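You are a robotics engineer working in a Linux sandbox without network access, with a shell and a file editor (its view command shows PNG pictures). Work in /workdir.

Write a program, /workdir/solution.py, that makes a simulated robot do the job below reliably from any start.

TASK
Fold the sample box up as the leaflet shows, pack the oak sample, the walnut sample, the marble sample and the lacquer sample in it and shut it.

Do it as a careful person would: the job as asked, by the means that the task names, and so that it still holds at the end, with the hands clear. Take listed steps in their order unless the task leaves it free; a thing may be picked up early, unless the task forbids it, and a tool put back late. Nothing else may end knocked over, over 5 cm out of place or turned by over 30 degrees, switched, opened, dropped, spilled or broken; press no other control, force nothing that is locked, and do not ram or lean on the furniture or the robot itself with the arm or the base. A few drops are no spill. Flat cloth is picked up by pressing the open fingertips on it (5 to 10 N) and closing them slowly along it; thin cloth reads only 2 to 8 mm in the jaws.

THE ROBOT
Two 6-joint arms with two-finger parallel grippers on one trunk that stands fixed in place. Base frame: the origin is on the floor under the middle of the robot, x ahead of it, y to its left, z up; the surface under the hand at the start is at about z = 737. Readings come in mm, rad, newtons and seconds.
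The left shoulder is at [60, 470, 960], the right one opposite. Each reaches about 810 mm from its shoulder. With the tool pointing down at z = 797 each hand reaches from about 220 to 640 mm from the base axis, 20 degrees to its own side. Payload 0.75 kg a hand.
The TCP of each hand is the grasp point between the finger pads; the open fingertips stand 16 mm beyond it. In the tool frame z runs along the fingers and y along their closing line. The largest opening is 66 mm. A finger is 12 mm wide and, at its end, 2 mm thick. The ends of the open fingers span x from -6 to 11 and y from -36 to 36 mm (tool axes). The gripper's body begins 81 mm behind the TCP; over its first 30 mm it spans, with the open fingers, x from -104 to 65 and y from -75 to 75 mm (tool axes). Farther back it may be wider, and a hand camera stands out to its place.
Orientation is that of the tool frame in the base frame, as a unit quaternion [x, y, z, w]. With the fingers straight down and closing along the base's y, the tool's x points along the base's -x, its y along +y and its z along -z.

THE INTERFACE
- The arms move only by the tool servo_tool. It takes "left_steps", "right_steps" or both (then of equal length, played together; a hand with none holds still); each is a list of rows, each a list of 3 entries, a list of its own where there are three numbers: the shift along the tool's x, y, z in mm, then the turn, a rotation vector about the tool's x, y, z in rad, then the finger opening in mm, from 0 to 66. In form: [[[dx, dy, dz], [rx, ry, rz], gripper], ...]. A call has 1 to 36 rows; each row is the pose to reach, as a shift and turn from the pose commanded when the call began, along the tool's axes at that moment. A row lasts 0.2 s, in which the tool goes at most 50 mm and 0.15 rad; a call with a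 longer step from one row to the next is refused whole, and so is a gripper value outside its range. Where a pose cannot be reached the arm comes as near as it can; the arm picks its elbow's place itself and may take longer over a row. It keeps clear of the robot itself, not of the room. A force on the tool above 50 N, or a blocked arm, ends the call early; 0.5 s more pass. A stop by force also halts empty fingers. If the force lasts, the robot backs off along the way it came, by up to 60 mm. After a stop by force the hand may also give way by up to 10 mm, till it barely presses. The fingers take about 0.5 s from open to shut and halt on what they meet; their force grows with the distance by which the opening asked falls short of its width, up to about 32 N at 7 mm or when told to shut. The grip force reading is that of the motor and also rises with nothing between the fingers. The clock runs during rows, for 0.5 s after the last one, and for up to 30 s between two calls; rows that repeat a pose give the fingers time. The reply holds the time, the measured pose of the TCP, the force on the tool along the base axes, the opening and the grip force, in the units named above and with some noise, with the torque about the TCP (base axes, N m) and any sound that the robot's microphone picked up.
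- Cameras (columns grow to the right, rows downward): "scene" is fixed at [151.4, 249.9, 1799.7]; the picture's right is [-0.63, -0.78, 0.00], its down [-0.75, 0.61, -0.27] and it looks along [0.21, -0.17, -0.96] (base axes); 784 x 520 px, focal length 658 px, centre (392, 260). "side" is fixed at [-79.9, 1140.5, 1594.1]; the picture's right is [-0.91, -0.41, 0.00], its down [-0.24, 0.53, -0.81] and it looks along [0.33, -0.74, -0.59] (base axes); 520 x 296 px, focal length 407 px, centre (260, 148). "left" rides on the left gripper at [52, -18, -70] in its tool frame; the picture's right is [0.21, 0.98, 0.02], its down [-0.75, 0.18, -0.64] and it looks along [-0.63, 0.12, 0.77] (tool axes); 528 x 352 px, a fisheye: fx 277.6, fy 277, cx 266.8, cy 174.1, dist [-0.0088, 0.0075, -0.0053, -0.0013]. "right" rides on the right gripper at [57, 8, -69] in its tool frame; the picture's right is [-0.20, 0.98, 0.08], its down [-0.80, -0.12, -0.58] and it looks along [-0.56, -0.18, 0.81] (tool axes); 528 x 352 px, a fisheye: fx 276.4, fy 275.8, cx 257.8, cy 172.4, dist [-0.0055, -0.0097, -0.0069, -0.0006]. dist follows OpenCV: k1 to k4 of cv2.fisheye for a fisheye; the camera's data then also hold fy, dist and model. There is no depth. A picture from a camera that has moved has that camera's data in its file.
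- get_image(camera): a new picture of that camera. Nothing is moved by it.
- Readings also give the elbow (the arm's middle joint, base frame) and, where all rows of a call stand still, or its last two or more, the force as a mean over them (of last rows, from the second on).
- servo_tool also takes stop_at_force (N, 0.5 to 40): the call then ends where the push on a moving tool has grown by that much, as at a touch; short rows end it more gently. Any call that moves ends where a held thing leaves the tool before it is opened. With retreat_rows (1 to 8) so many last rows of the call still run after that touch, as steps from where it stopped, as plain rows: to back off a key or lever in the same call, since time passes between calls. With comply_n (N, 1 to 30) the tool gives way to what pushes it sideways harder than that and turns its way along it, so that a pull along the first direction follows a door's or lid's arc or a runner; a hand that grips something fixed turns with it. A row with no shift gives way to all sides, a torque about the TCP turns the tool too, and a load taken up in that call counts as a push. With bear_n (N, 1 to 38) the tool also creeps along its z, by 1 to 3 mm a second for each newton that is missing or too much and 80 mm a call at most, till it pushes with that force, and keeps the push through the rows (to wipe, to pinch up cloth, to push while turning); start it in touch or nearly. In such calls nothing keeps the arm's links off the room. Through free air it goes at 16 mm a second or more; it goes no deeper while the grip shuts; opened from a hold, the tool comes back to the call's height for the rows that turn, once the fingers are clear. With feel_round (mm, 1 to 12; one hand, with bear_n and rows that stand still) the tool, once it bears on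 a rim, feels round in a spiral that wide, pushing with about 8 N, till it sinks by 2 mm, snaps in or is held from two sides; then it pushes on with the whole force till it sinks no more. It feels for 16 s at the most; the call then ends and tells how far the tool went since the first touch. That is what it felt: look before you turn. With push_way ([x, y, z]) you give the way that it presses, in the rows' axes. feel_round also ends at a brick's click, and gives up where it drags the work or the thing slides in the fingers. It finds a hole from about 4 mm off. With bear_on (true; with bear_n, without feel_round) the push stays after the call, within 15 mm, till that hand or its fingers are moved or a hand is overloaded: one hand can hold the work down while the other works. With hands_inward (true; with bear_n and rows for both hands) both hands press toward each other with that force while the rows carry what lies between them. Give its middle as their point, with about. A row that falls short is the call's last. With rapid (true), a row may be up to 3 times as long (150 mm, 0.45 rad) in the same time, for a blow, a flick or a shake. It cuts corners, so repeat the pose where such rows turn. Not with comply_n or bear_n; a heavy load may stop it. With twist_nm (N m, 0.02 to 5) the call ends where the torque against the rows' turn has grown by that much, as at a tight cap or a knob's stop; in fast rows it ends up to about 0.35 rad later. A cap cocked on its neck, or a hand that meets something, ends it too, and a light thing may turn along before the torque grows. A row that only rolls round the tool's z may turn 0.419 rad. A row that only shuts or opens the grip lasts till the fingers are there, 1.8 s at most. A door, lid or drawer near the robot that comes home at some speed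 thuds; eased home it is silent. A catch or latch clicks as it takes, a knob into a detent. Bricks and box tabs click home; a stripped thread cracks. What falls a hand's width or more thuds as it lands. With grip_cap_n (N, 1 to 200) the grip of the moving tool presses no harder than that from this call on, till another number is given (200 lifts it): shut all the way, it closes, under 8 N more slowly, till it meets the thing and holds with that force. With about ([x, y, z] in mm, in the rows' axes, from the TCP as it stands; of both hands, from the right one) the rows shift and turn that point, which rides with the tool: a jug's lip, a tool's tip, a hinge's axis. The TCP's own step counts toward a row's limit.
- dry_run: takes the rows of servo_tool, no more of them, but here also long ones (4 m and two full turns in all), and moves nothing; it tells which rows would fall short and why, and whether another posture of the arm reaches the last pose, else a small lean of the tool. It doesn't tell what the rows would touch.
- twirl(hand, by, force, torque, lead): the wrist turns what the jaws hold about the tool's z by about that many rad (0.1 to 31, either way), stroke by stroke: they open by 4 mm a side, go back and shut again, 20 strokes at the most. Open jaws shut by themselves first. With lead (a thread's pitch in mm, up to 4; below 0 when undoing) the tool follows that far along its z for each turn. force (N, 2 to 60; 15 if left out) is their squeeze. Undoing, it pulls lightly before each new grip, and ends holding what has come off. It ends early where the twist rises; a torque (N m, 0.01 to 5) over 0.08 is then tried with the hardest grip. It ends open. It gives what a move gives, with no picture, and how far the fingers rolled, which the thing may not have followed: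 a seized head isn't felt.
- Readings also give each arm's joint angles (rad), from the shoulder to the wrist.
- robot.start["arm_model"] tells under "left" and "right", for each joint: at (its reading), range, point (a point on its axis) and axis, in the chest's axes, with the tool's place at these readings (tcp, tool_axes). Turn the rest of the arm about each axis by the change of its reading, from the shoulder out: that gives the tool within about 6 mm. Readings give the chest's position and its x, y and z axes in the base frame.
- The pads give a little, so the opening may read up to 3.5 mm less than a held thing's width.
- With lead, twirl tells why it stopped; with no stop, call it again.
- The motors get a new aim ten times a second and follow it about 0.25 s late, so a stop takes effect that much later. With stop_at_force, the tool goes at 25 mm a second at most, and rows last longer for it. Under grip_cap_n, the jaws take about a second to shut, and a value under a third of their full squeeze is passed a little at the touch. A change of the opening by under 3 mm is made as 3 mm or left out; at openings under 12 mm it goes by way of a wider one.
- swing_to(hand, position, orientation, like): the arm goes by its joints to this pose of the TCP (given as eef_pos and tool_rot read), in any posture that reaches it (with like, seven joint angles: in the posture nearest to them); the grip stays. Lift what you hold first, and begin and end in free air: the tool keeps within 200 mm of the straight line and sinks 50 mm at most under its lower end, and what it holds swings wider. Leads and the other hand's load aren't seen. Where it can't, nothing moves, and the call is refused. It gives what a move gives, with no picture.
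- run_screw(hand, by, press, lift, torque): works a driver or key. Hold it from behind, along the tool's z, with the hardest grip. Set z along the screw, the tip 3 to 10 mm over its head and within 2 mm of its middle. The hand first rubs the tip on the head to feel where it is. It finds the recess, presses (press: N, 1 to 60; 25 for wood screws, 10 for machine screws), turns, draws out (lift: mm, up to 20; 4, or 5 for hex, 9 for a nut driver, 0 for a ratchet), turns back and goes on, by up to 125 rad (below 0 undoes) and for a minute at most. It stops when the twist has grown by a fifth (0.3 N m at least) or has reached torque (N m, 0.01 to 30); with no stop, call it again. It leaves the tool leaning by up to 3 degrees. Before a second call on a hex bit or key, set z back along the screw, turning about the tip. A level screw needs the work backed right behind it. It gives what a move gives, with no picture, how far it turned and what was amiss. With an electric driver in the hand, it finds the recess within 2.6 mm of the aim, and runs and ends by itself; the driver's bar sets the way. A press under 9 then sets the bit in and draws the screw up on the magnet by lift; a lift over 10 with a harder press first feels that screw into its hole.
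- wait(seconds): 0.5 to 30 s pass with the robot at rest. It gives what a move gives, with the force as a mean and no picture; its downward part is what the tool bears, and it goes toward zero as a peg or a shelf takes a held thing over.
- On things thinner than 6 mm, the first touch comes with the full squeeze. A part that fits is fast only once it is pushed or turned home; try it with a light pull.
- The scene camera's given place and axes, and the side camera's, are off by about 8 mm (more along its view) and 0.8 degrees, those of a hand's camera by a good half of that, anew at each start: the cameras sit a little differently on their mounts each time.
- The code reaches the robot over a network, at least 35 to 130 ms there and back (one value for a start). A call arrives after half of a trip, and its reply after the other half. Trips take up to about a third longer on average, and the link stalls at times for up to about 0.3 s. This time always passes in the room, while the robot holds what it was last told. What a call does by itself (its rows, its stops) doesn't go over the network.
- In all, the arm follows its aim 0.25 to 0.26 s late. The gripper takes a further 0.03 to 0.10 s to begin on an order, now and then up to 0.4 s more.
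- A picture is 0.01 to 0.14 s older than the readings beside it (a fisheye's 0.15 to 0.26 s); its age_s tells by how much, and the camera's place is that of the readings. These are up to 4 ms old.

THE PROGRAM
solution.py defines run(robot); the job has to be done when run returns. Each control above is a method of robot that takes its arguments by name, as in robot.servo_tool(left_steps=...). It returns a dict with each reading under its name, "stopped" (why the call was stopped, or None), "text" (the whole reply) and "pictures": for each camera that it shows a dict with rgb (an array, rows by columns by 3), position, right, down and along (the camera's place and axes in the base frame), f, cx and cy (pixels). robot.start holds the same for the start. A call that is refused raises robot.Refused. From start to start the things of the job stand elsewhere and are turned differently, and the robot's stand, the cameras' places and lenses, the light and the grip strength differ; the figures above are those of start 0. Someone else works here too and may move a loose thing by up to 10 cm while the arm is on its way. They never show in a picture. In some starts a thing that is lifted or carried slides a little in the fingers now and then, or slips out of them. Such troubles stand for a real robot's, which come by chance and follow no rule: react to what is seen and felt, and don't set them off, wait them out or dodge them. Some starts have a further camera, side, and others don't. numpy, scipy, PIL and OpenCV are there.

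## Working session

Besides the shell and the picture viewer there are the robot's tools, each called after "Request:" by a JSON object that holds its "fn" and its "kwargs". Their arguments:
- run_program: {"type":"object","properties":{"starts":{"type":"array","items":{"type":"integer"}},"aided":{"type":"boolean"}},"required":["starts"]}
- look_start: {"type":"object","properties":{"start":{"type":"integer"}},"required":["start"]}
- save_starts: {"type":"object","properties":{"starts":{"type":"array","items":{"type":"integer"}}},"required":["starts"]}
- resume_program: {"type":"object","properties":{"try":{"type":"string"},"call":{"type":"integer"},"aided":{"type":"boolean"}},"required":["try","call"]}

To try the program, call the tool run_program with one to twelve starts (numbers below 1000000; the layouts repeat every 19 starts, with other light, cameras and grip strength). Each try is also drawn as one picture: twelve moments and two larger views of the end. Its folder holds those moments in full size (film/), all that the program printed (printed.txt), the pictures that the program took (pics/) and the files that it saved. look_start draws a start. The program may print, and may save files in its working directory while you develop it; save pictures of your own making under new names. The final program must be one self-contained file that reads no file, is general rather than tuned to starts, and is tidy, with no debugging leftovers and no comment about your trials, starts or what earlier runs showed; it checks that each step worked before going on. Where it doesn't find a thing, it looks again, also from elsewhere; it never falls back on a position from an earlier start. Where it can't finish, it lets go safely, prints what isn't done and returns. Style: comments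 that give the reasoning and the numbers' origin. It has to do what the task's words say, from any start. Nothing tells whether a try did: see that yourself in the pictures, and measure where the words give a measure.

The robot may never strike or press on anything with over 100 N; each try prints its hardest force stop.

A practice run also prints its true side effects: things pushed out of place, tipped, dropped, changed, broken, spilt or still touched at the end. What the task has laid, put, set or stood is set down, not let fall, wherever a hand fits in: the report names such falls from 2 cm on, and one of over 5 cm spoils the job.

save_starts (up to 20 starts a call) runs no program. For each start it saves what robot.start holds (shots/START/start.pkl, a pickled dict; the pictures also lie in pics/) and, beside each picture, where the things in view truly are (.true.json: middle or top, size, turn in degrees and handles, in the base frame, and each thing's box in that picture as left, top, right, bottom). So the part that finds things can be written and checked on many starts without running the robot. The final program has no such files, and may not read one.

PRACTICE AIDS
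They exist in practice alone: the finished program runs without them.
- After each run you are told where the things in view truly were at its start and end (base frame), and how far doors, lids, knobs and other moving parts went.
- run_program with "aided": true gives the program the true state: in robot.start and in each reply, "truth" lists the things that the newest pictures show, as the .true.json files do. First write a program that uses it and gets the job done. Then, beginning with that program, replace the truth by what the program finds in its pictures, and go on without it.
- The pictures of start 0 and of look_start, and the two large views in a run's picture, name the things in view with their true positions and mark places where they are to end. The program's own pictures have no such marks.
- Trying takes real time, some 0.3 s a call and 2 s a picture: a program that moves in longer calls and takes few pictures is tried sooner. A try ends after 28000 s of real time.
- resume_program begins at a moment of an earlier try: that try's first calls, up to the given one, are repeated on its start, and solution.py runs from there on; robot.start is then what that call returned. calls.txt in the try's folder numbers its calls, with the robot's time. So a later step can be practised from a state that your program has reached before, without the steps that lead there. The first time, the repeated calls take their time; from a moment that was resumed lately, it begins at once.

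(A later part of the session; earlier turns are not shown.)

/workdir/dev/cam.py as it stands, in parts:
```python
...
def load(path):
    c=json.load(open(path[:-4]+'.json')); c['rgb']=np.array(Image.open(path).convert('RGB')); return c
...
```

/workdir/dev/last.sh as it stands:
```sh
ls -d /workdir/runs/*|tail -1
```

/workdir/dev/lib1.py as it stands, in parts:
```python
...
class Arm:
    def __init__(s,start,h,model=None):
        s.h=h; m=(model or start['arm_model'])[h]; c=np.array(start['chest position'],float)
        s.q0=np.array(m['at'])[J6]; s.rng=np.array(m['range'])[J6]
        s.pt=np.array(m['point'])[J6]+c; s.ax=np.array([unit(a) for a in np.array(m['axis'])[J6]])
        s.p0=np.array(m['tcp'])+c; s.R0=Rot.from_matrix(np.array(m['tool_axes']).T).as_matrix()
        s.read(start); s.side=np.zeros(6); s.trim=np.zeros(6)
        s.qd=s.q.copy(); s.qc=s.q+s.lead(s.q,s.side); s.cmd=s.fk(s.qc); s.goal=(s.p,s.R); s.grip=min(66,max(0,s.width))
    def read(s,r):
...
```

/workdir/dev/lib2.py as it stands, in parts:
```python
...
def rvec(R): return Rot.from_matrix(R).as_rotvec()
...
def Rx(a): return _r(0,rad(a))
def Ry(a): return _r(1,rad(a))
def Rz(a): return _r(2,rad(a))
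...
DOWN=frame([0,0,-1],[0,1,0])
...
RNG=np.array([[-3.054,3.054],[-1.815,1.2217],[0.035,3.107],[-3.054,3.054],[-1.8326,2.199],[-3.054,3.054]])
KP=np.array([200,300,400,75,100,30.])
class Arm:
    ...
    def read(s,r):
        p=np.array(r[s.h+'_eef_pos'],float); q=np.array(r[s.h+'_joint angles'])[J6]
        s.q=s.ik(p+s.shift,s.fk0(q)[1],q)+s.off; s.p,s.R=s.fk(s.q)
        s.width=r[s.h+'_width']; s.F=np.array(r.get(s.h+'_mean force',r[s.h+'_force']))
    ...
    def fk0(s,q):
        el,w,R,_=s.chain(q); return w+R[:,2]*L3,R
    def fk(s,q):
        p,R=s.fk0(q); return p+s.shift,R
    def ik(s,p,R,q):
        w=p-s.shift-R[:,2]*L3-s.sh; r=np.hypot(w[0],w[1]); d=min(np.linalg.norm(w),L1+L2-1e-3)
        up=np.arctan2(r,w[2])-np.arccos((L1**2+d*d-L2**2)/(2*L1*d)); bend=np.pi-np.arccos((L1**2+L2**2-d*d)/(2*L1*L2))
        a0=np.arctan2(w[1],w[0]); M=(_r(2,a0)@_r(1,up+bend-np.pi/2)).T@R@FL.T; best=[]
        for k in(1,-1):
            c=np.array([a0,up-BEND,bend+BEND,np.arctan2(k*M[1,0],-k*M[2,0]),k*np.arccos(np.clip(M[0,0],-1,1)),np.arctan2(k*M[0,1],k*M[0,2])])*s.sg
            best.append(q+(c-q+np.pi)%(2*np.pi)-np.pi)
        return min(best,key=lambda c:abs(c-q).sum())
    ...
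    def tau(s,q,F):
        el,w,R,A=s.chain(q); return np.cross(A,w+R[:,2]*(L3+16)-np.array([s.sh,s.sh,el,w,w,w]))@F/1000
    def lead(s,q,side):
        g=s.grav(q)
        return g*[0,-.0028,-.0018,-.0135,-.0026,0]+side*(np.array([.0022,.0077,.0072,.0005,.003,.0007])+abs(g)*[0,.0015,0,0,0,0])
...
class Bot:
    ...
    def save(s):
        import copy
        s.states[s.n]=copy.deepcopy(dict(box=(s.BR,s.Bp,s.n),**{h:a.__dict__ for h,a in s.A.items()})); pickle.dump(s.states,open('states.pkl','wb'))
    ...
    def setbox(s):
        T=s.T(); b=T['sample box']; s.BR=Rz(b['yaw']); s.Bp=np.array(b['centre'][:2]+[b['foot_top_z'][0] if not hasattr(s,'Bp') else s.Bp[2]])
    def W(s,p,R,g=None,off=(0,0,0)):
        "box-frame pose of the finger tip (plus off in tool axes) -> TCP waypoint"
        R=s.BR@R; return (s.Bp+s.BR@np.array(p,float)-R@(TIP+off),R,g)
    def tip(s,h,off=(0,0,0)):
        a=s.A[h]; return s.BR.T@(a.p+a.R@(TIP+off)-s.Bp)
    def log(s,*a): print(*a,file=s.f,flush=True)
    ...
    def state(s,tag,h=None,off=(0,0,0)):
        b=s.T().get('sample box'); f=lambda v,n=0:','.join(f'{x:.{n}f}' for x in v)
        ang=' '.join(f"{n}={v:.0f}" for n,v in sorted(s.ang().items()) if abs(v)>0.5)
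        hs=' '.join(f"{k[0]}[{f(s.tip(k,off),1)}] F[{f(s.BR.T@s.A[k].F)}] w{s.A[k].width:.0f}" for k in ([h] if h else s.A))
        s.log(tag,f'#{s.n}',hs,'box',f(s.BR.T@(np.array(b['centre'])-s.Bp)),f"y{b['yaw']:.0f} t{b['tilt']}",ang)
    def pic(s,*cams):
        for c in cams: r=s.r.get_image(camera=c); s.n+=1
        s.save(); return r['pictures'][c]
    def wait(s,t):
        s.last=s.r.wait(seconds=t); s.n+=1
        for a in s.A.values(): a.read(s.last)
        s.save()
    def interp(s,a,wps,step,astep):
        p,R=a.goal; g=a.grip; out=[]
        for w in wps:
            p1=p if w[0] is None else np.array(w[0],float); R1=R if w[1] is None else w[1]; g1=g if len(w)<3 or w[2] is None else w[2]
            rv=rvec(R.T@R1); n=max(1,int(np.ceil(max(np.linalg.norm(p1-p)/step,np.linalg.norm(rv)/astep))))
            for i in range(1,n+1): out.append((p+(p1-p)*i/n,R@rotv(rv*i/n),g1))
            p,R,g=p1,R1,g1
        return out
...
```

```bash
cd /workdir && ls && cat dev/lib2.py && cat dev/prim.py && cat dev/e9.py && cat dev/build.py
```

```text
dev
pics
runs
shots
solution.py
start0
tmp
import time, pickle
import numpy as np, cv2
from scipy.spatial.transform import Rotation as Rot
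np.set_printoptions(suppress=True,linewidth=200,precision=3)
rad=np.radians
def unit(v):
    v=np.asarray(v,float); return v/np.linalg.norm(v)
def rotv(v): return Rot.from_rotvec(v).as_matrix()
def rvec(R): return Rot.from_matrix(R).as_rotvec()
def _r(i,a):
    c,s=np.cos(a),np.sin(a); R=np.eye(3); j,k=(i+1)%3,(i+2)%3; R[j,j]=R[k,k]=c; R[k,j]=s; R[j,k]=-s; return R
def Rx(a): return _r(0,rad(a))
def Ry(a): return _r(1,rad(a))
def Rz(a): return _r(2,rad(a))
def cs(a): return np.cos(rad(a)),np.sin(rad(a))
def frame(z,y):
    z=unit(z); y=np.asarray(y,float); y=unit(y-z*(y@z)); return np.column_stack([np.cross(y,z),y,z])
DOWN=frame([0,0,-1],[0,1,0])
J6=[0,1,3,4,5,6]
TIP=np.array([0,0,16.])
L1,L2,L3,BEND=305.85,300.,199.7,0.19595
FL=frame([1,0,0],[0,1,0])
RNG=np.array([[-3.054,3.054],[-1.815,1.2217],[0.035,3.107],[-3.054,3.054],[-1.8326,2.199],[-3.054,3.054]])
KP=np.array([200,300,400,75,100,30.])
class Arm:
    def __init__(s,start,h):
        s.h=h; sg=-1 if h=='left' else 1; s.sg=np.array([sg,1,1,sg,1,sg]); s.sh=np.array([60,-470*sg,959.8])
        s.off=np.zeros(6); s.shift=np.zeros(3)
        if start is None: return
        s.read(start); s.side=np.zeros(6); s.trim=np.zeros(6)
        s.qd=s.q.copy(); s.cmd=s.fk0(s.q+s.lead(s.q,s.side)); s.goal=(s.p,s.R); s.grip=min(66,max(0,s.width))
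    def calib(s,off,shift):
        s.qd=s.qd-s.off+off; s.q=s.q-s.off+off; s.off=np.array(off); s.shift=np.array(shift); s.goal=s.fk(s.qd); s.p,s.R=s.fk(s.q)
    def read(s,r):
        p=np.array(r[s.h+'_eef_pos'],float); q=np.array(r[s.h+'_joint angles'])[J6]
        s.q=s.ik(p+s.shift,s.fk0(q)[1],q)+s.off; s.p,s.R=s.fk(s.q)
        s.width=r[s.h+'_width']; s.F=np.array(r.get(s.h+'_mean force',r[s.h+'_force']))
    def chain(s,q):
        a=q*s.sg; Z=_r(2,a[0]); F=Z@_r(1,a[1]+a[2]-np.pi/2); G=F@_r(0,a[3]); R=G@_r(1,a[4])@_r(0,a[5])@FL
        el=s.sh+Z@_r(1,a[1]+BEND)[:,2]*L1; w=el+F[:,0]*L2
        return el,w,R,np.array([Z[:,2],Z[:,1],Z[:,1],F[:,0],G[:,1],R[:,2]])*s.sg[:,None]
    def fk0(s,q):
        el,w,R,_=s.chain(q); return w+R[:,2]*L3,R
    def fk(s,q):
        p,R=s.fk0(q); return p+s.shift,R
    def ik(s,p,R,q):
        w=p-s.shift-R[:,2]*L3-s.sh; r=np.hypot(w[0],w[1]); d=min(np.linalg.norm(w),L1+L2-1e-3)
        up=np.arctan2(r,w[2])-np.arccos((L1**2+d*d-L2**2)/(2*L1*d)); bend=np.pi-np.arccos((L1**2+L2**2-d*d)/(2*L1*L2))
        a0=np.arctan2(w[1],w[0]); M=(_r(2,a0)@_r(1,up+bend-np.pi/2)).T@R@FL.T; best=[]
        for k in(1,-1):
            c=np.array([a0,up-BEND,bend+BEND,np.arctan2(k*M[1,0],-k*M[2,0]),k*np.arccos(np.clip(M[0,0],-1,1)),np.arctan2(k*M[0,1],k*M[0,2])])*s.sg
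            best.append(q+(c-q+np.pi)%(2*np.pi)-np.pi)
        return min(best,key=lambda c:abs(c-q).sum())
    def grav(s,q):
        el,w,R,A=s.chain(q); P=np.array([s.sh,s.sh,el,w,w,w]); g=np.zeros(6)
        for m,c,n in [(0.8,0.3*s.sh+0.7*el,1),(0.85,0.3*el+0.7*w,2),(0.9,w+R[:,2]*90,4)]:
            d=c-P; g[:n+1]+=((A[:,1]*d[:,0]-A[:,0]*d[:,1])*9.81*m/1000)[:n+1]
        return g
    force=np.zeros(3)
    def tau(s,q,F):
        el,w,R,A=s.chain(q); return np.cross(A,w+R[:,2]*(L3+16)-np.array([s.sh,s.sh,el,w,w,w]))@F/1000
    def lead(s,q,side):
        g=s.grav(q)
        return g*[0,-.0028,-.0018,-.0135,-.0026,0]+side*(np.array([.0022,.0077,.0072,.0005,.003,.0007])+abs(g)*[0,.0015,0,0,0,0])
CAL={(411,119):dict(left=([-0.0008,0.0025,-0.0068,-0.0029,0.0247,0.005],[1.18,-1.6,-0.64]),right=([0.0205,0.0019,0.001,-0.0555,-0.0136,0.0261],[0,0.76,-0.3])),
     (481,190):dict(left=([0.0023,0.004,-0.0054,-0.0093,0.0307,-0.0308],[4.4,-1.26,-0.75]),right=([0.0064,0.0103,-0.0122,-0.0187,0.0157,0.0005],[1.5,0.44,0.06]))}
class Stop(Exception): pass
def run(robot):
    try: main(Bot(robot,STATE))
    except Stop: pass
class Bot:
    n=0
    def __init__(s,robot,state=None):
        s.r=robot; s.last=robot.start; s.f=open('log.txt','w'); s.states={}
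        s.A={h:Arm(robot.start,h) for h in('left','right')}
        if state:
            for h in s.A: s.A[h].__dict__.update(state[h])
            s.BR,s.Bp,s.n=state['box']
        else:
            s.setbox()
            for h,c in CAL.get(tuple(s.Bp[:2].astype(int)),{}).items(): s.A[h].calib(*c)
    def save(s):
        import copy
        s.states[s.n]=copy.deepcopy(dict(box=(s.BR,s.Bp,s.n),**{h:a.__dict__ for h,a in s.A.items()})); pickle.dump(s.states,open('states.pkl','wb'))
    def T(s): return {t['name'].replace('sample box ',''):t for t in s.last.get('truth',[])}
    def setbox(s):
        T=s.T(); b=T['sample box']; s.BR=Rz(b['yaw']); s.Bp=np.array(b['centre'][:2]+[b['foot_top_z'][0] if not hasattr(s,'Bp') else s.Bp[2]])
    def W(s,p,R,g=None,off=(0,0,0)):
        "box-frame pose of the finger tip (plus off in tool axes) -> TCP waypoint"
        R=s.BR@R; return (s.Bp+s.BR@np.array(p,float)-R@(TIP+off),R,g)
    def tip(s,h,off=(0,0,0)):
        a=s.A[h]; return s.BR.T@(a.p+a.R@(TIP+off)-s.Bp)
    def log(s,*a): print(*a,file=s.f,flush=True)
    def ang(s):
        ab=lambda n:''.join(w[0] for w in n.split()).upper()
        return {ab(n):t['now'] for n,t in s.T().items() if 'now' in t}
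    def state(s,tag,h=None,off=(0,0,0)):
        b=s.T().get('sample box'); f=lambda v,n=0:','.join(f'{x:.{n}f}' for x in v)
        ang=' '.join(f"{n}={v:.0f}" for n,v in sorted(s.ang().items()) if abs(v)>0.5)
        hs=' '.join(f"{k[0]}[{f(s.tip(k,off),1)}] F[{f(s.BR.T@s.A[k].F)}] w{s.A[k].width:.0f}" for k in ([h] if h else s.A))
        s.log(tag,f'#{s.n}',hs,'box',f(s.BR.T@(np.array(b['centre'])-s.Bp)),f"y{b['yaw']:.0f} t{b['tilt']}",ang)
    def pic(s,*cams):
        for c in cams: r=s.r.get_image(camera=c); s.n+=1
        s.save(); return r['pictures'][c]
    def wait(s,t):
        s.last=s.r.wait(seconds=t); s.n+=1
        for a in s.A.values(): a.read(s.last)
        s.save()
    def interp(s,a,wps,step,astep):
        p,R=a.goal; g=a.grip; out=[]
        for w in wps:
            p1=p if w[0] is None else np.array(w[0],float); R1=R if w[1] is None else w[1]; g1=g if len(w)<3 or w[2] is None else w[2]
            rv=rvec(R.T@R1); n=max(1,int(np.ceil(max(np.linalg.norm(p1-p)/step,np.linalg.norm(rv)/astep))))
            for i in range(1,n+1): out.append((p+(p1-p)*i/n,R@rotv(rv*i/n),g1))
            p,R,g=p1,R1,g1
        return out
    def go(s,left=None,right=None,step=25,astep=0.10,hold=0,free=True,fix=0,**kw):
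        P={h:s.interp(s.A[h],w,step,astep) for h,w in(('left',left),('right',right)) if w}
        n=max(len(v) for v in P.values())+hold
        for v in P.values(): v+=[v[-1]]*(n-len(v))
        for i in range(0,n,36):
            args={}
            for h,v in P.items():
                a=s.A[h]; p0,R0=a.cmd; rows=[]; ref=a.q.copy() if free else a.qd.copy()
                for p,R,g in v[i:i+36]:
                    a.qd=a.ik(p,R,a.qd); d=a.qd-ref; m=abs(d)>0.0015
                    a.side[m]=np.sign(d[m]); ref[m]=a.qd[m]
                    qq=a.qd-a.off
                    if (qq<RNG[:,0]+.03).any() or (qq>RNG[:,1]-.03).any() or np.linalg.norm(a.fk(a.qd)[0]-p)>1: s.log('UNREACHABLE',h,p,qq); raise Stop
                    a.cmd=a.fk0(a.qd-a.off+a.lead(a.qd,a.side)+a.trim+a.tau(a.qd,a.force)/KP)
                    rows.append([(R0.T@(a.cmd[0]-p0)).tolist(),rvec(R0.T@a.cmd[1]).tolist(),float(g)])
                    a.goal=(p,R); a.grip=g
                args[h+'_steps']=rows
            s.last=s.r.servo_tool(**args,**kw); s.n+=1
            for a in s.A.values(): a.read(s.last)
            for l in s.last['text'].split('\n'):
                if not l.startswith(('t:','left_','right_','chest','left joints','right joints')): s.log('!!',s.n,l)
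            if s.last['stopped'] or 'out of reach' in s.last['text']: raise Stop
            if free:
                for h in P:
                    a=s.A[h]; a.trim+=np.clip(a.qd-a.q,-.01,.01)*0.7
            s.save()
        for k in range(fix):
            bad={h:[(None,None)] for h in P if np.linalg.norm(s.A[h].p-s.A[h].goal[0])>1.0}
            if not bad: break
            s.go(**bad)
        return True
STATE=None
def side_up(b,sx,lean,t1=50,t2=38):
    W=b.W; a=b.A['left']
    R=lambda t:Ry(-sx*t)@Rx(-lean)@Rz(-90)@DOWN
    off=lambda w=None:np.array([6*np.sign(lean),-sx*(a.width if w is None else w)/2,0])
    st=lambda tag:b.state(tag,'left',off())
    b.setbox(); x=sx*(91.5-11); t0=-2.7
    b.go(left=[W([x,0,70],R(t0),66,off(66))]); b.go(left=[W([x,0,8],R(t0),66,off(66))],fix=3)
    a.force=np.array([0,0,-15]); b.go(left=[W([x,0,2],R(t0),66,off())],free=False,hold=1)
    b.go(left=[W([x,0,2],R(t0),0,off(59))],free=False,hold=6,grip_cap_n=8); st('shut')
    for t in(10,30,t1):
        b.go(left=[W([x,0,2],R(t),0,off(a.width-t/15))],free=False,astep=0.05); st(f't{t}')
    a.force=np.zeros(3); b.go(left=[W([x,0,2],R(t1),62,off(62))],free=False,hold=2); st('open'); b.setbox()
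    x2=sx*(91.5-21)
    b.go(left=[W([x,0,10],R(t1),66,off(66)),W([x,0,10],R(0),66,off(66)),W([x2,0,8],R(0),66,off(66))],fix=2); st('again')
    a.force=np.array([0,0,-15]); b.go(left=[W([x2,0,2],R(0),66,off())],free=False)
    b.go(left=[W([x2,0,2],R(0),0,off(61))],free=False,hold=5); st('shut')
    for t in(10,20,30,t2):
        b.go(left=[W([x2,0,2],R(t),0,off(a.width-3))],free=False,astep=0.05); st(f't{t}')
    b.pic('left')
    a.force=np.zeros(3); b.setbox(); p=b.tip('left',off()); st('now')
    b.go(left=[W(p+[0,0,4],R(t2),30,off(10))],free=False,hold=2); st('open')
    b.go(left=[W([sx*91,0,12],R(0),50)],hold=2); st('open')
    b.wait(10); st('later')
    b.go(left=[W([sx*91,0,70],R(0),50)])
def side_up(b,sx,lean,t1=50,t2=38):
    W=b.W; a=b.A['left']
    R=lambda t:Ry(-sx*t)@Rx(-lean)@Rz(-90)@DOWN
    off=lambda w=None:np.array([6*np.sign(lean),-sx*(a.width if w is None else w)/2,0])
    st=lambda tag:b.state(tag,'left',off())
    b.setbox(); x=sx*(91.5-11); t0=-2.7
    b.go(left=[W([x,0,70],R(t0),66,off(66))]); b.go(left=[W([x,0,8],R(t0),66,off(66))],fix=3)
    a.force=np.array([0,0,-15]); b.go(left=[W([x,0,2],R(t0),66,off())],free=False,hold=1)
    b.go(left=[W([x,0,2],R(t0),0,off(59))],free=False,hold=6,grip_cap_n=8); st('shut')
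    for t in(10,30,t1):
        b.go(left=[W([x,0,2],R(t),0,off(a.width-t/15))],free=False,astep=0.05); st(f't{t}')
    a.force=np.zeros(3); b.go(left=[W([x,0,2],R(t1),62,off(62))],free=False,hold=2); st('open'); b.setbox()
    x2=sx*(91.5-21)
    b.go(left=[W([x,0,10],R(t1),66,off(66)),W([x,0,10],R(0),66,off(66)),W([x2,0,8],R(0),66,off(66))],fix=2); st('again')
    a.force=np.array([0,0,-15]); b.go(left=[W([x2,0,2],R(0),66,off())],free=False)
    b.go(left=[W([x2,0,2],R(0),0,off(61))],free=False,hold=5); st('shut')
    for t in(10,20,30,t2):
        b.go(left=[W([x2,0,2],R(t),0,off(a.width-3))],free=False,astep=0.05); st(f't{t}')
    b.pic('left')
    a.force=np.zeros(3); b.setbox(); p=b.tip('left',off()); st('now')
    b.go(left=[W(p+[0,0,4],R(t2),30,off(10))],free=False,hold=2); st('open')
    b.go(left=[W([sx*91,0,12],R(0),50)],hold=2); st('open')
    b.wait(10); st('later')
    b.go(left=[W([sx*91,0,70],R(0),50)])
def main(b):
    W=b.W; a=b.A['left']
    b.go(left=[W([0,0,60],Rz(-90)@DOWN,66)],right=[([420,-150,950],DOWN,66)])
    b.go(left=[W([0,40,8],Rz(-90)@DOWN,66)],fix=2)
    a.force=np.array([0,0,-10]); b.go(left=[W([0,40,2],Rz(-90)@DOWN,66)],free=False,hold=1); b.state('press','left')
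    b.go(left=[W([-35,50,2],Rz(-95)@DOWN,66)],free=False,hold=1,step=6); b.state('drag','left')
    a.force=np.zeros(3); b.go(left=[W([-35,50,40],Rz(-95)@DOWN,66)],step=10); b.state('up','left')
    side_up(b,1,20)
    side_up(b,-1,20)
import sys,pickle
src=open('dev/lib2.py').read()+open(sys.argv[1]).read()
if len(sys.argv)>2:
    st=pickle.load(open(f'runs/{sys.argv[2]}/states.pkl','rb'))[int(sys.argv[3])]
    src+=f'\nSTATE=pickle.loads({pickle.dumps(st)!r})\n'
open('solution.py','w').write(src)
```

View /workdir/start0/pics/000_scene.png

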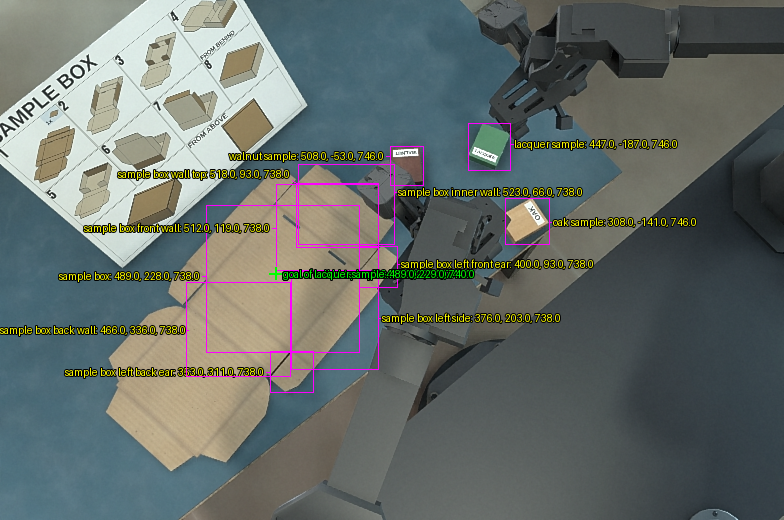

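```bash
cd /workdir && python - <<'E'
import re
s=open('dev/lib2.py').read()
s=s.replace('''    def go(s,left=None''','''    def margin(s,h,wps,q=None):
        "worst joint-limit margin, least |q5| along the waypoints (from the first one on)"
        a=s.A[h]; best=None
        for seed in([q] if q is not None else [np.array([.8,.8,1,0,1,0]),np.array([.8,.8,1,0,-1,0])]):
            q_=a.ik(wps[0][0],wps[0][1],seed); m=9; s5=9; g=a.goal; a.goal=wps[0][:2]
            rows=s.interp(a,wps,10,.05); a.goal=g; q0=q_
            for p,R,_ in rows:
                q_=a.ik(p,R,q_); m=min(m,(q_-RNG[:,0]).min(),(RNG[:,1]-q_).min(),9 if np.linalg.norm(a.fk(q_)[0]-p)<.5 else -1); s5=min(s5,abs(q_[4]))
            if best is None or m>best[0]: best=(round(m,2),round(s5,2),q0)
        return best
    def go(s,left=None''')
open('dev/lib2.py','w').write(s)
E
cat > dev/off.py <<'E'
import pickle,sys
exec(open('/workdir/dev/lib2.py').read())
class Fake:
    def __init__(s,n):
        import json,glob
        s.start=pickle.load(open(f'/workdir/shots/{n}/start.pkl','rb'))
        T={}
        for f in glob.glob(f'/workdir/shots/{n}/pics/*.true.json'):
            d=json.load(open(f))
            for t in (d if isinstance(d,list) else d['things']): T[t['name']]=t
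        s.start['truth']=list(T.values())
def bot(n):
    import os; os.chdir('/workdir/tmp'); return Bot(Fake(n))
E
cat > tmp/m1.py <<'E'
exec(open('/workdir/dev/off.py').read())
b=bot(4); W=b.W
for sx in(1,-1):
  for h in('left','right'):
    for roll in(-90,90):
      out=[]
      for lean in(-30,-15,0,15,30):
        R=lambda t:Ry(-sx*t)@Rx(-lean)@Rz(roll)@DOWN
        out.append(b.margin(h,[W([sx*100,0,2],R(0)),W([sx*95,0,25],R(50))])[:2])
      print(sx,h,roll,[(float(a),float(c)) for a,c in out])
E
python tmp/m1.py; head -c 1500 shots/4/pics/000_scene.true.json
```

```text
1 left -90 [(-1.0, 1.4), (-0.08, 1.01), (0.2, 0.64), (0.32, 0.26), (-1.41, 0.12)]
1 left 90 [(-1.0, 1.4), (-0.08, 1.01), (-0.67, 0.64), (-1.19, 0.26), (-0.37, 0.12)]
1 right -90 [(-1.0, 0.24), (-1.0, 0.79), (-1.0, 1.08), (-1.0, 1.36), (-1.0, 1.62)]
1 right 90 [(-1.0, 0.24), (-1.0, 0.79), (-1.0, 1.08), (-1.0, 1.36), (-1.0, 1.62)]
-1 left -90 [(-1.0, 1.5), (0.0, 1.13), (0.17, 0.78), (0.29, 0.44), (0.36, 0.31)]
-1 left 90 [(-1.0, 1.5), (0.0, 1.13), (0.17, 0.78), (0.29, 0.44), (0.36, 0.31)]
-1 right -90 [(-1.0, 0.64), (-1.0, 1.04), (-1.0, 1.55), (-1.0, 1.77), (-1.0, 1.98)]
-1 right 90 [(-1.0, 0.64), (-1.0, 1.04), (-1.0, 1.55), (-1.0, 1.77), (-1.0, 1.98)]
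{"time_s": 0.0, "things": [{"name": "sample box", "centre": [411.0, 119.0, 733.0], "size": [183.0, 173.0, 3.0], "yaw": 6.0, "tilt": 0, "foot_top_z": [731.0, 734.0], "box": [371, 250, 465, 349]}, {"name": "oak sample", "centre": [558.0, -128.0, 740.0], "size": [47.0, 60.0, 18.0], "yaw": 19.0, "tilt": 0, "foot_top_z": [731.0, 749.0], "box": [258, 335, 294, 365]}, {"name": "sample box inside", "top": [411.0, 120.0, 734.0], "size": [156.0, 136.0], "yaw": 6.0}, {"name": "walnut sample", "centre": [422.0, -217.0, 740.0], "size": [47.0, 60.0, 18.0], "yaw": -43.0, "tilt": 0, "foot_top_z": [731.0, 749.0], "box": [230, 253, 268, 292]}, {"name": "marble sample", "centre": [517.0, -280.0, 740.0], "size": [47.0, 60.0, 18.0], "yaw": -156.0, "tilt": 0, "foot_top_z": [731.0, 749.0], "box": [186, 298, 223, 330]}, {"name": "lacquer sample", "centre": [331.0, -157.0, 740.0], "size": [47.0, 60.0, 18.0], "yaw": 121.0, "tilt": 0, "foot_top_z": [731.0, 749.0], "box": [274, 217, 306, 253]}, {"name": "sample box left front ear", "centre": [309.0, -6.0, 733.0], "handles": [[321.0, -28.0, 733.0]], "moves": "turns", "axis": [-0.99, -0.11, 0.0], "pivot": [305.0, 23.0, 733.0], "now": -0.0, "shut_open": [90.0, 0.0], "box": [350, 228, 381, 249]}, {"name": "sample box left side", "centre": [296.0, 105.0, 733.0], "moves": "turns", "axis": [-0.11, 0.99, 0.0], "pivot": [320.0, 108.0, 733.0], "now": 0.0, "shut_open": [90.0, 0.0], "box": [379, 228, 464, 256]}, {"name": "sample box front wall", "centre": [424.0, 8
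```

```bash
cd /workdir && cat > dev/e10.py <<'E'
def side_up(b,sx,lean,t1=50,t2=45):
    W=b.W; a=b.A['left']
    R=lambda t:Ry(-sx*t)@Rx(-lean)@Rz(-90)@DOWN
    off=lambda w=None:np.array([6*np.sign(lean),-sx*(a.width if w is None else w)/2,0])
    st=lambda tag:b.state(tag,'left',off())
    b.setbox(); x=sx*(91.5-11); t0=-2.7
    b.go(left=[W([x,0,70],R(t0),66,off(66))]); b.go(left=[W([x,0,8],R(t0),66,off(66))],fix=3)
    a.force=np.array([0,0,-15]); b.go(left=[W([x,0,2],R(t0),66,off())],free=False,hold=1)
    b.go(left=[W([x,0,2],R(t0),0,off(59))],free=False,hold=6,grip_cap_n=8); st('shut')
    for t in(10,30,t1):
        b.go(left=[W([x,0,2],R(t),0,off(a.width-t/15))],free=False,astep=0.05); st(f't{t}')
    a.force=np.zeros(3); b.go(left=[W([x,0,2],R(t1),62,off(62))],free=False,hold=2); st('open'); b.setbox()
    x2=sx*(91.5-21)
    b.go(left=[W([x,0,10],R(t1),66,off(66)),W([x,0,10],R(0),66,off(66)),W([x2,0,8],R(0),66,off(66))],fix=2); st('again')
    a.force=np.array([0,0,-15]); b.go(left=[W([x2,0,2],R(0),66,off())],free=False)
    b.go(left=[W([x2,0,2],R(0),0,off(61))],free=False,hold=5); st('shut')
    for t in(10,20,30,38,t2):
        b.go(left=[W([x2,0,2],R(t),0,off(a.width-3))],free=False,astep=0.05); st(f't{t}')
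    b.pic('left')
    a.force=np.zeros(3); b.setbox(); p=b.tip('left',off()); st('now')
    b.go(left=[W(p+[0,0,4],R(t2),30,off(10))],free=False,hold=2); st('open')
    b.go(left=[W([sx*91,0,12],R(0),50)],hold=2); st('open')
    b.wait(10); st('later')
    b.go(left=[W([sx*91,0,70],R(0),50)])
def main(b):
    W=b.W; a=b.A['left']
    b.go(left=[W([0,0,80],Rz(-90)@DOWN,66)],right=[([420,-200,950],DOWN,66)])
    side_up(b,1,0)
    side_up(b,-1,0)
E
python dev/build.py dev/e10.py
```

```text
(no output)
```

Request:
{"fn": "run_program", "kwargs": {"starts": [4], "aided": true}}

```text
start 4: the program crashed; ended at 9 s after 7 calls; force stops 0; side effects: none; picture: runs/014_start4/film.png
truly, at the start (base frame, mm): sample box middle [411.0, 119.0, 733.0], turned 6.0 degrees; oak sample middle [558.0, -128.0, 740.0], turned 19.0 degrees; sample box inside top [411.0, 120.0, 734.0], turned 6.0 degrees; walnut sample middle [422.0, -217.0, 740.0], turned -43.0 degrees; marble sample middle [517.0, -280.0, 740.0], turned -156.0 degrees; lacquer sample middle [331.0, -157.0, 740.0], turned 121.0 degrees; sample box left front ear middle [309.0, -6.0, 733.0], turned to -0.0 degrees (shut 90.0, open 0.0); sample box left side middle [296.0, 105.0, 733.0], turned to 0.0 degrees (shut 90.0, open 0.0); sample box front wall middle [424.0, 8.0, 733.0], turned to -0.0 degrees (shut 90.0, open 0.0); sample box wall top middle [427.0, -19.0, 733.0], turned to -0.0 degrees (shut 90.0, open 0.0); sample box inner wall middle [430.0, -45.0, 733.0], turned to 0.0 degrees (shut 90.0, open 0.0); sample box left back ear middle [284.0, 215.0, 733.0], turned to 0.0 degrees (shut 90.0, open 0.0); sample box back wall middle [399.0, 229.0, 733.0], turned to -0.0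 degrees (shut 90.0, open 0.0); sample box right front ear middle [539.0, 20.0, 733.0], turned to -0.0 degrees (shut 90.0, open 0.0); sample box right side middle [526.0, 132.0, 733.0], turned to 0.0 degrees (shut 90.0, open 0.0); sample box left lid wing middle [281.0, 325.0, 733.0], turned to 0.0 degrees (shut 90.0, open 0.0)
truly, at the end (base frame, mm): sample box middle [411.0, 119.0, 733.0], turned 6.0 degrees; oak sample middle [558.0, -128.0, 740.0], turned 19.0 degrees; sample box inside top [411.0, 120.0, 734.0], turned 6.0 degrees; walnut sample middle [422.0, -217.0, 740.0], turned -43.0 degrees; marble sample middle [517.0, -280.0, 740.0], turned -156.0 degrees; lacquer sample middle [331.0, -157.0, 740.0], turned 121.0 degrees; sample box right side middle [526.0, 132.0, 733.0], turned to 0.0 degrees (shut 90.0, open 0.0); sample box right front ear middle [539.0, 20.0, 733.0], turned to -0.0 degrees (shut 90.0, open 0.0); sample box right back ear middle [513.0, 241.0, 733.0], turned to 0.0 degrees (shut 90.0, open 0.0); sample box front wall middle [424.0, 8.0, 733.0], turned to -0.0 degrees (shut 90.0, open 0.0); sample box back wall middle [399.0, 229.0, 733.0], turned to -0.0 degrees (shut 90.0, open 0.0); sample box wall top middle [427.0, -19.0, 733.0], turned to -0.0 degrees (shut 90.0, open 0.0); sample box inner wall middle [430.0, -45.0, 733.0], turned to 0.0 degrees (shut 90.0, open 0.0); sample box right lid wing middle [491.0, 348.0, 733.0], turned to 0.0 degrees (shut 90.0, open 0.0); sample box left side middle [296.0, 105.0, 733.0], turned to 0.0 degrees (shut 90.0, open 0.0); sample box lid middle [387.0, 333.0, 733.0], turned to 0.0 degrees (shut 90.0, open 0.0)
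truly, parts that move: sample box left front ear turns from 90 (shut) to 0 (open) degrees: -0 at the start, -0 to -0 on the way, -0 at the end; sample box left side turns from 90 (shut) to 0 (open) degrees: 0 at the start, 0 to 0 on the way, 0 at the end; sample box front wall turns from 90 (shut) to 0 (open) degrees: -0 at the start, -0 to -0 on the way, -0 at the end; sample box wall top turns from 90 (shut) to 0 (open) degrees: -0 at the start, -0 to -0 on the way, -0 at the end; sample box inner wall turns from 90 (shut) to 0 (open) degrees: 0 at the start, 0 to 0 on the way, 0 at the end; sample box left back ear turns from 90 (shut) to 0 (open) degrees: 0 at the start, 0 to 0 on the way, 0 at the end; sample box back wall turns from 90 (shut) to 0 (open) degrees: -0 at the start, -0 to -0 on the way, -0 at the end; sample box right front ear turns from 90 (shut) to 0 (open) degrees: -0 at the start, -0 to -0 on the way, -0 at the end
Traceback (most recent call last):
  File "solution.py", line 69, in run
    try: main(Bot(robot,STATE))
         ~~~~^^^^^^^^^^^^^^^^^^
  File "solution.py", line 186, in main
    side_up(b,1,0)
    ~~~~~~~^^^^^^^
  File "solution.py", line 166, in side_up
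    a.force=np.array([0,0,-15]); b.go(left=[W([x,0,2],R(t0),66,off())],free=False,hold=1)
                                 ~~~~^^^^^^^^^^^^^^^^^^^^^^^^^^^^^^^^^^^^^^^^^^^^^^^^^^^^
  File "solution.py", line 144, in go
    s.last=s.r.servo_tool(**args,**kw); s.n+=1
           ~~~~~~~~~~~~~~^^^^^^^^^^^^^
Refused: row 1 steps farther than a row can; nothing moved
```

```bash
cd /workdir && cat $(dev/last.sh)/log.txt
```

```text
(no output)
```

```bash
cd /workdir && cut -c1-600 runs/014_start4/calls.txt | tail -4; cat runs/014_start4/log.txt; python - <<'E'
import pickle,numpy as np
np.set_printoptions(suppress=True,precision=3,linewidth=200)
S=pickle.load(open('runs/014_start4/states.pkl','rb'))
for n,s in S.items():
    l=s['left']; print(n,l['q'],l['qd'],l['trim'],l['p'],l['goal'][0],l['width'])
E
```

```text
3 6.5 s servo_tool
4 7.3 s servo_tool
5 8.1 s servo_tool
6 8.9 s servo_tool
1 [ 0.784  0.654  1.39  -0.005  1.109 -0.674] [ 0.785  0.643  1.402  0.     1.097 -0.681] [ 0.001 -0.007  0.007  0.003 -0.007 -0.005] [411.922 119.954 824.541] [411. 119. 827.] 66.0
2 [ 0.621  1.006  0.753  0.028  1.415 -0.851] [ 0.619  1.006  0.748  0.032  1.423 -0.853] [-0.001 -0.007  0.003  0.006 -0.001 -0.006] [524.38  129.986 813.986] [524.591 130.939 815.428] 66.0
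3 [ 0.615  1.095  0.782  0.032  1.304 -0.862] [ 0.619  1.097  0.779  0.032  1.301 -0.857] [ 0.001 -0.005  0.001  0.006 -0.003 -0.002] [524.808 133.195 753.558] [524.591 130.939 753.428] 66.0
4 [ 0.619  1.105  0.759  0.032  1.309 -0.859] [ 0.619  1.097  0.779  0.032  1.301 -0.857] [ 0.001 -0.011  0.008  0.006 -0.008 -0.001] [526.701 129.321 754.424] [524.591 130.939 753.428] 66.0
5 [ 0.62   1.096  0.784  0.034  1.292 -0.857] [ 0.619  1.097  0.779  0.032  1.301 -0.857] [ 0.    -0.011  0.004  0.005 -0.002 -0.001] [524.419 129.9   752.419] [524.591 130.939 753.428] 66.0
6 [ 0.619  1.095  0.778  0.034  1.302 -0.857] [ 0.619  1.097  0.779  0.032  1.301 -0.857] [-0.    -0.009  0.005  0.004 -0.002 -0.   ] [524.713 130.006 754.83 ] [524.591 130.939 753.428] 66.0
```

```bash
cd /workdir && ls runs/014_start4; cat > tmp/d1.py <<'E'
exec(open('/workdir/dev/off.py').read())
S=pickle.load(open('/workdir/runs/014_start4/states.pkl','rb'))[6]
b=bot(4); a=b.A['left']; a.__dict__.update(S['left'])
print(a.cmd[0],a.tau(a.qd,np.array([0,0,-15])), a.tau(a.qd,np.array([0,0,-15]))/KP)
c=a.fk0(a.qd-a.off+a.lead(a.qd,a.side)+a.trim+a.tau(a.qd,np.array([0,0,-15]))/KP); print(c[0], a.side)
print(b.Bp,S['box'])
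E
python tmp/d1.py; cat runs/013_start4/log.txt runs/012_start4/log.txt 2>/dev/null| head -30
```

```text
calls.txt
film
film.png
log.txt
pics
printed.txt
solution.py
states.pkl
[536.32  119.33  794.494] [ 0.     8.59   4.178 -0.096 -0.115 -0.   ] [ 0.     0.029  0.01  -0.001 -0.001 -0.   ]
[530.182 124.63  773.547] [ 1. -1. -1. -1.  1.  1.]
[411. 119. 731.] (array([[ 0.995, -0.105,  0.   ],
       [ 0.105,  0.995,  0.   ],
       [ 0.   ,  0.   ,  1.   ]]), array([411., 119., 731.]), 6)
```

```bash
cd /workdir && python - <<'E'
s=open('dev/lib2.py').read()
i=s.index('    def go(s,left=None'); 
s=s[:i]+'''    def go(s,left=None,right=None,step=25,astep=0.10,hold=0,free=True,fix=0,**kw):
        P={h:s.interp(s.A[h],w,step,astep) for h,w in(('left',left),('right',right)) if w}
        n=max(len(v) for v in P.values())+hold; C={}
        for h,v in P.items():
            v+=[v[-1]]*(n-len(v)); a=s.A[h]; fr=free and not a.force.any(); ref=a.q.copy() if fr else a.qd.copy(); C[h]=[(a.qc,a.grip)]
            for p,R,g in v:
                a.qd=a.ik(p,R,a.qd); d=a.qd-ref; m=abs(d)>0.0015
                a.side[m]=np.sign(d[m]); ref[m]=a.qd[m]; qq=a.qd-a.off
                if (qq<RNG[:,0]+.03).any() or (qq>RNG[:,1]-.03).any() or np.linalg.norm(a.fk(a.qd)[0]-p)>1: s.log('UNREACHABLE',h,p,qq); raise Stop
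                C[h].append((qq+a.lead(a.qd,a.side)+a.trim+a.tau(a.qd,a.force)/KP,g))
            a.goal=(p,R); a.grip=g
        rows={h:[] for h in P}
        for i in range(n):
            k=1
            for h,c in C.items():
                (p0,R0),(p1,R1)=s.A[h].fk0(c[i][0]),s.A[h].fk0(c[i+1][0])
                k=max(k,np.linalg.norm(p1-p0)/42,np.linalg.norm(rvec(R0.T@R1))/.13,abs(c[i+1][0]-c[i][0]).max()/.16)
            k=int(np.ceil(k))
            for h,c in C.items(): rows[h]+=[(c[i][0]+(c[i+1][0]-c[i][0])*j/k,c[i+1][1]) for j in range(1,k+1)]
        for i in range(0,len(rows[h]),36):
            args={}
            for h in P:
                a=s.A[h]; p0,R0=a.fk0(a.qc); args[h+'_steps']=[]
                for a.qc,g in rows[h][i:i+36]:
                    p,R=a.fk0(a.qc); args[h+'_steps'].append([(R0.T@(p-p0)).tolist(),rvec(R0.T@R).tolist(),float(g)])
            s.last=s.r.servo_tool(**args,**kw); s.n+=1
            for a in s.A.values(): a.read(s.last)
            for l in s.last['text'].split('\\n'):
                if not l.startswith(('t:','left_','right_','chest','left joints','right joints')): s.log('!!',s.n,l)
            if s.last['stopped'] or 'out of reach' in s.last['text']: raise Stop
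        for h in P:
            a=s.A[h]
            if free and not a.force.any(): a.trim+=np.clip(a.qd-a.q,-.01,.01)*0.7
        s.save()
        for k in range(fix):
            bad={h:[(None,None)] for h in P if np.linalg.norm(s.A[h].p-s.A[h].goal[0])>1.2}
            if not bad: break
            s.go(**bad)
        return True
STATE=None
'''
s=s.replace("s.cmd=s.fk0(s.q+s.lead(s.q,s.side))","s.qc=s.q+s.lead(s.q,s.side)")
open('dev/lib2.py','w').write(s)
E
python dev/build.py dev/e10.py
```

```text
(no output)
```

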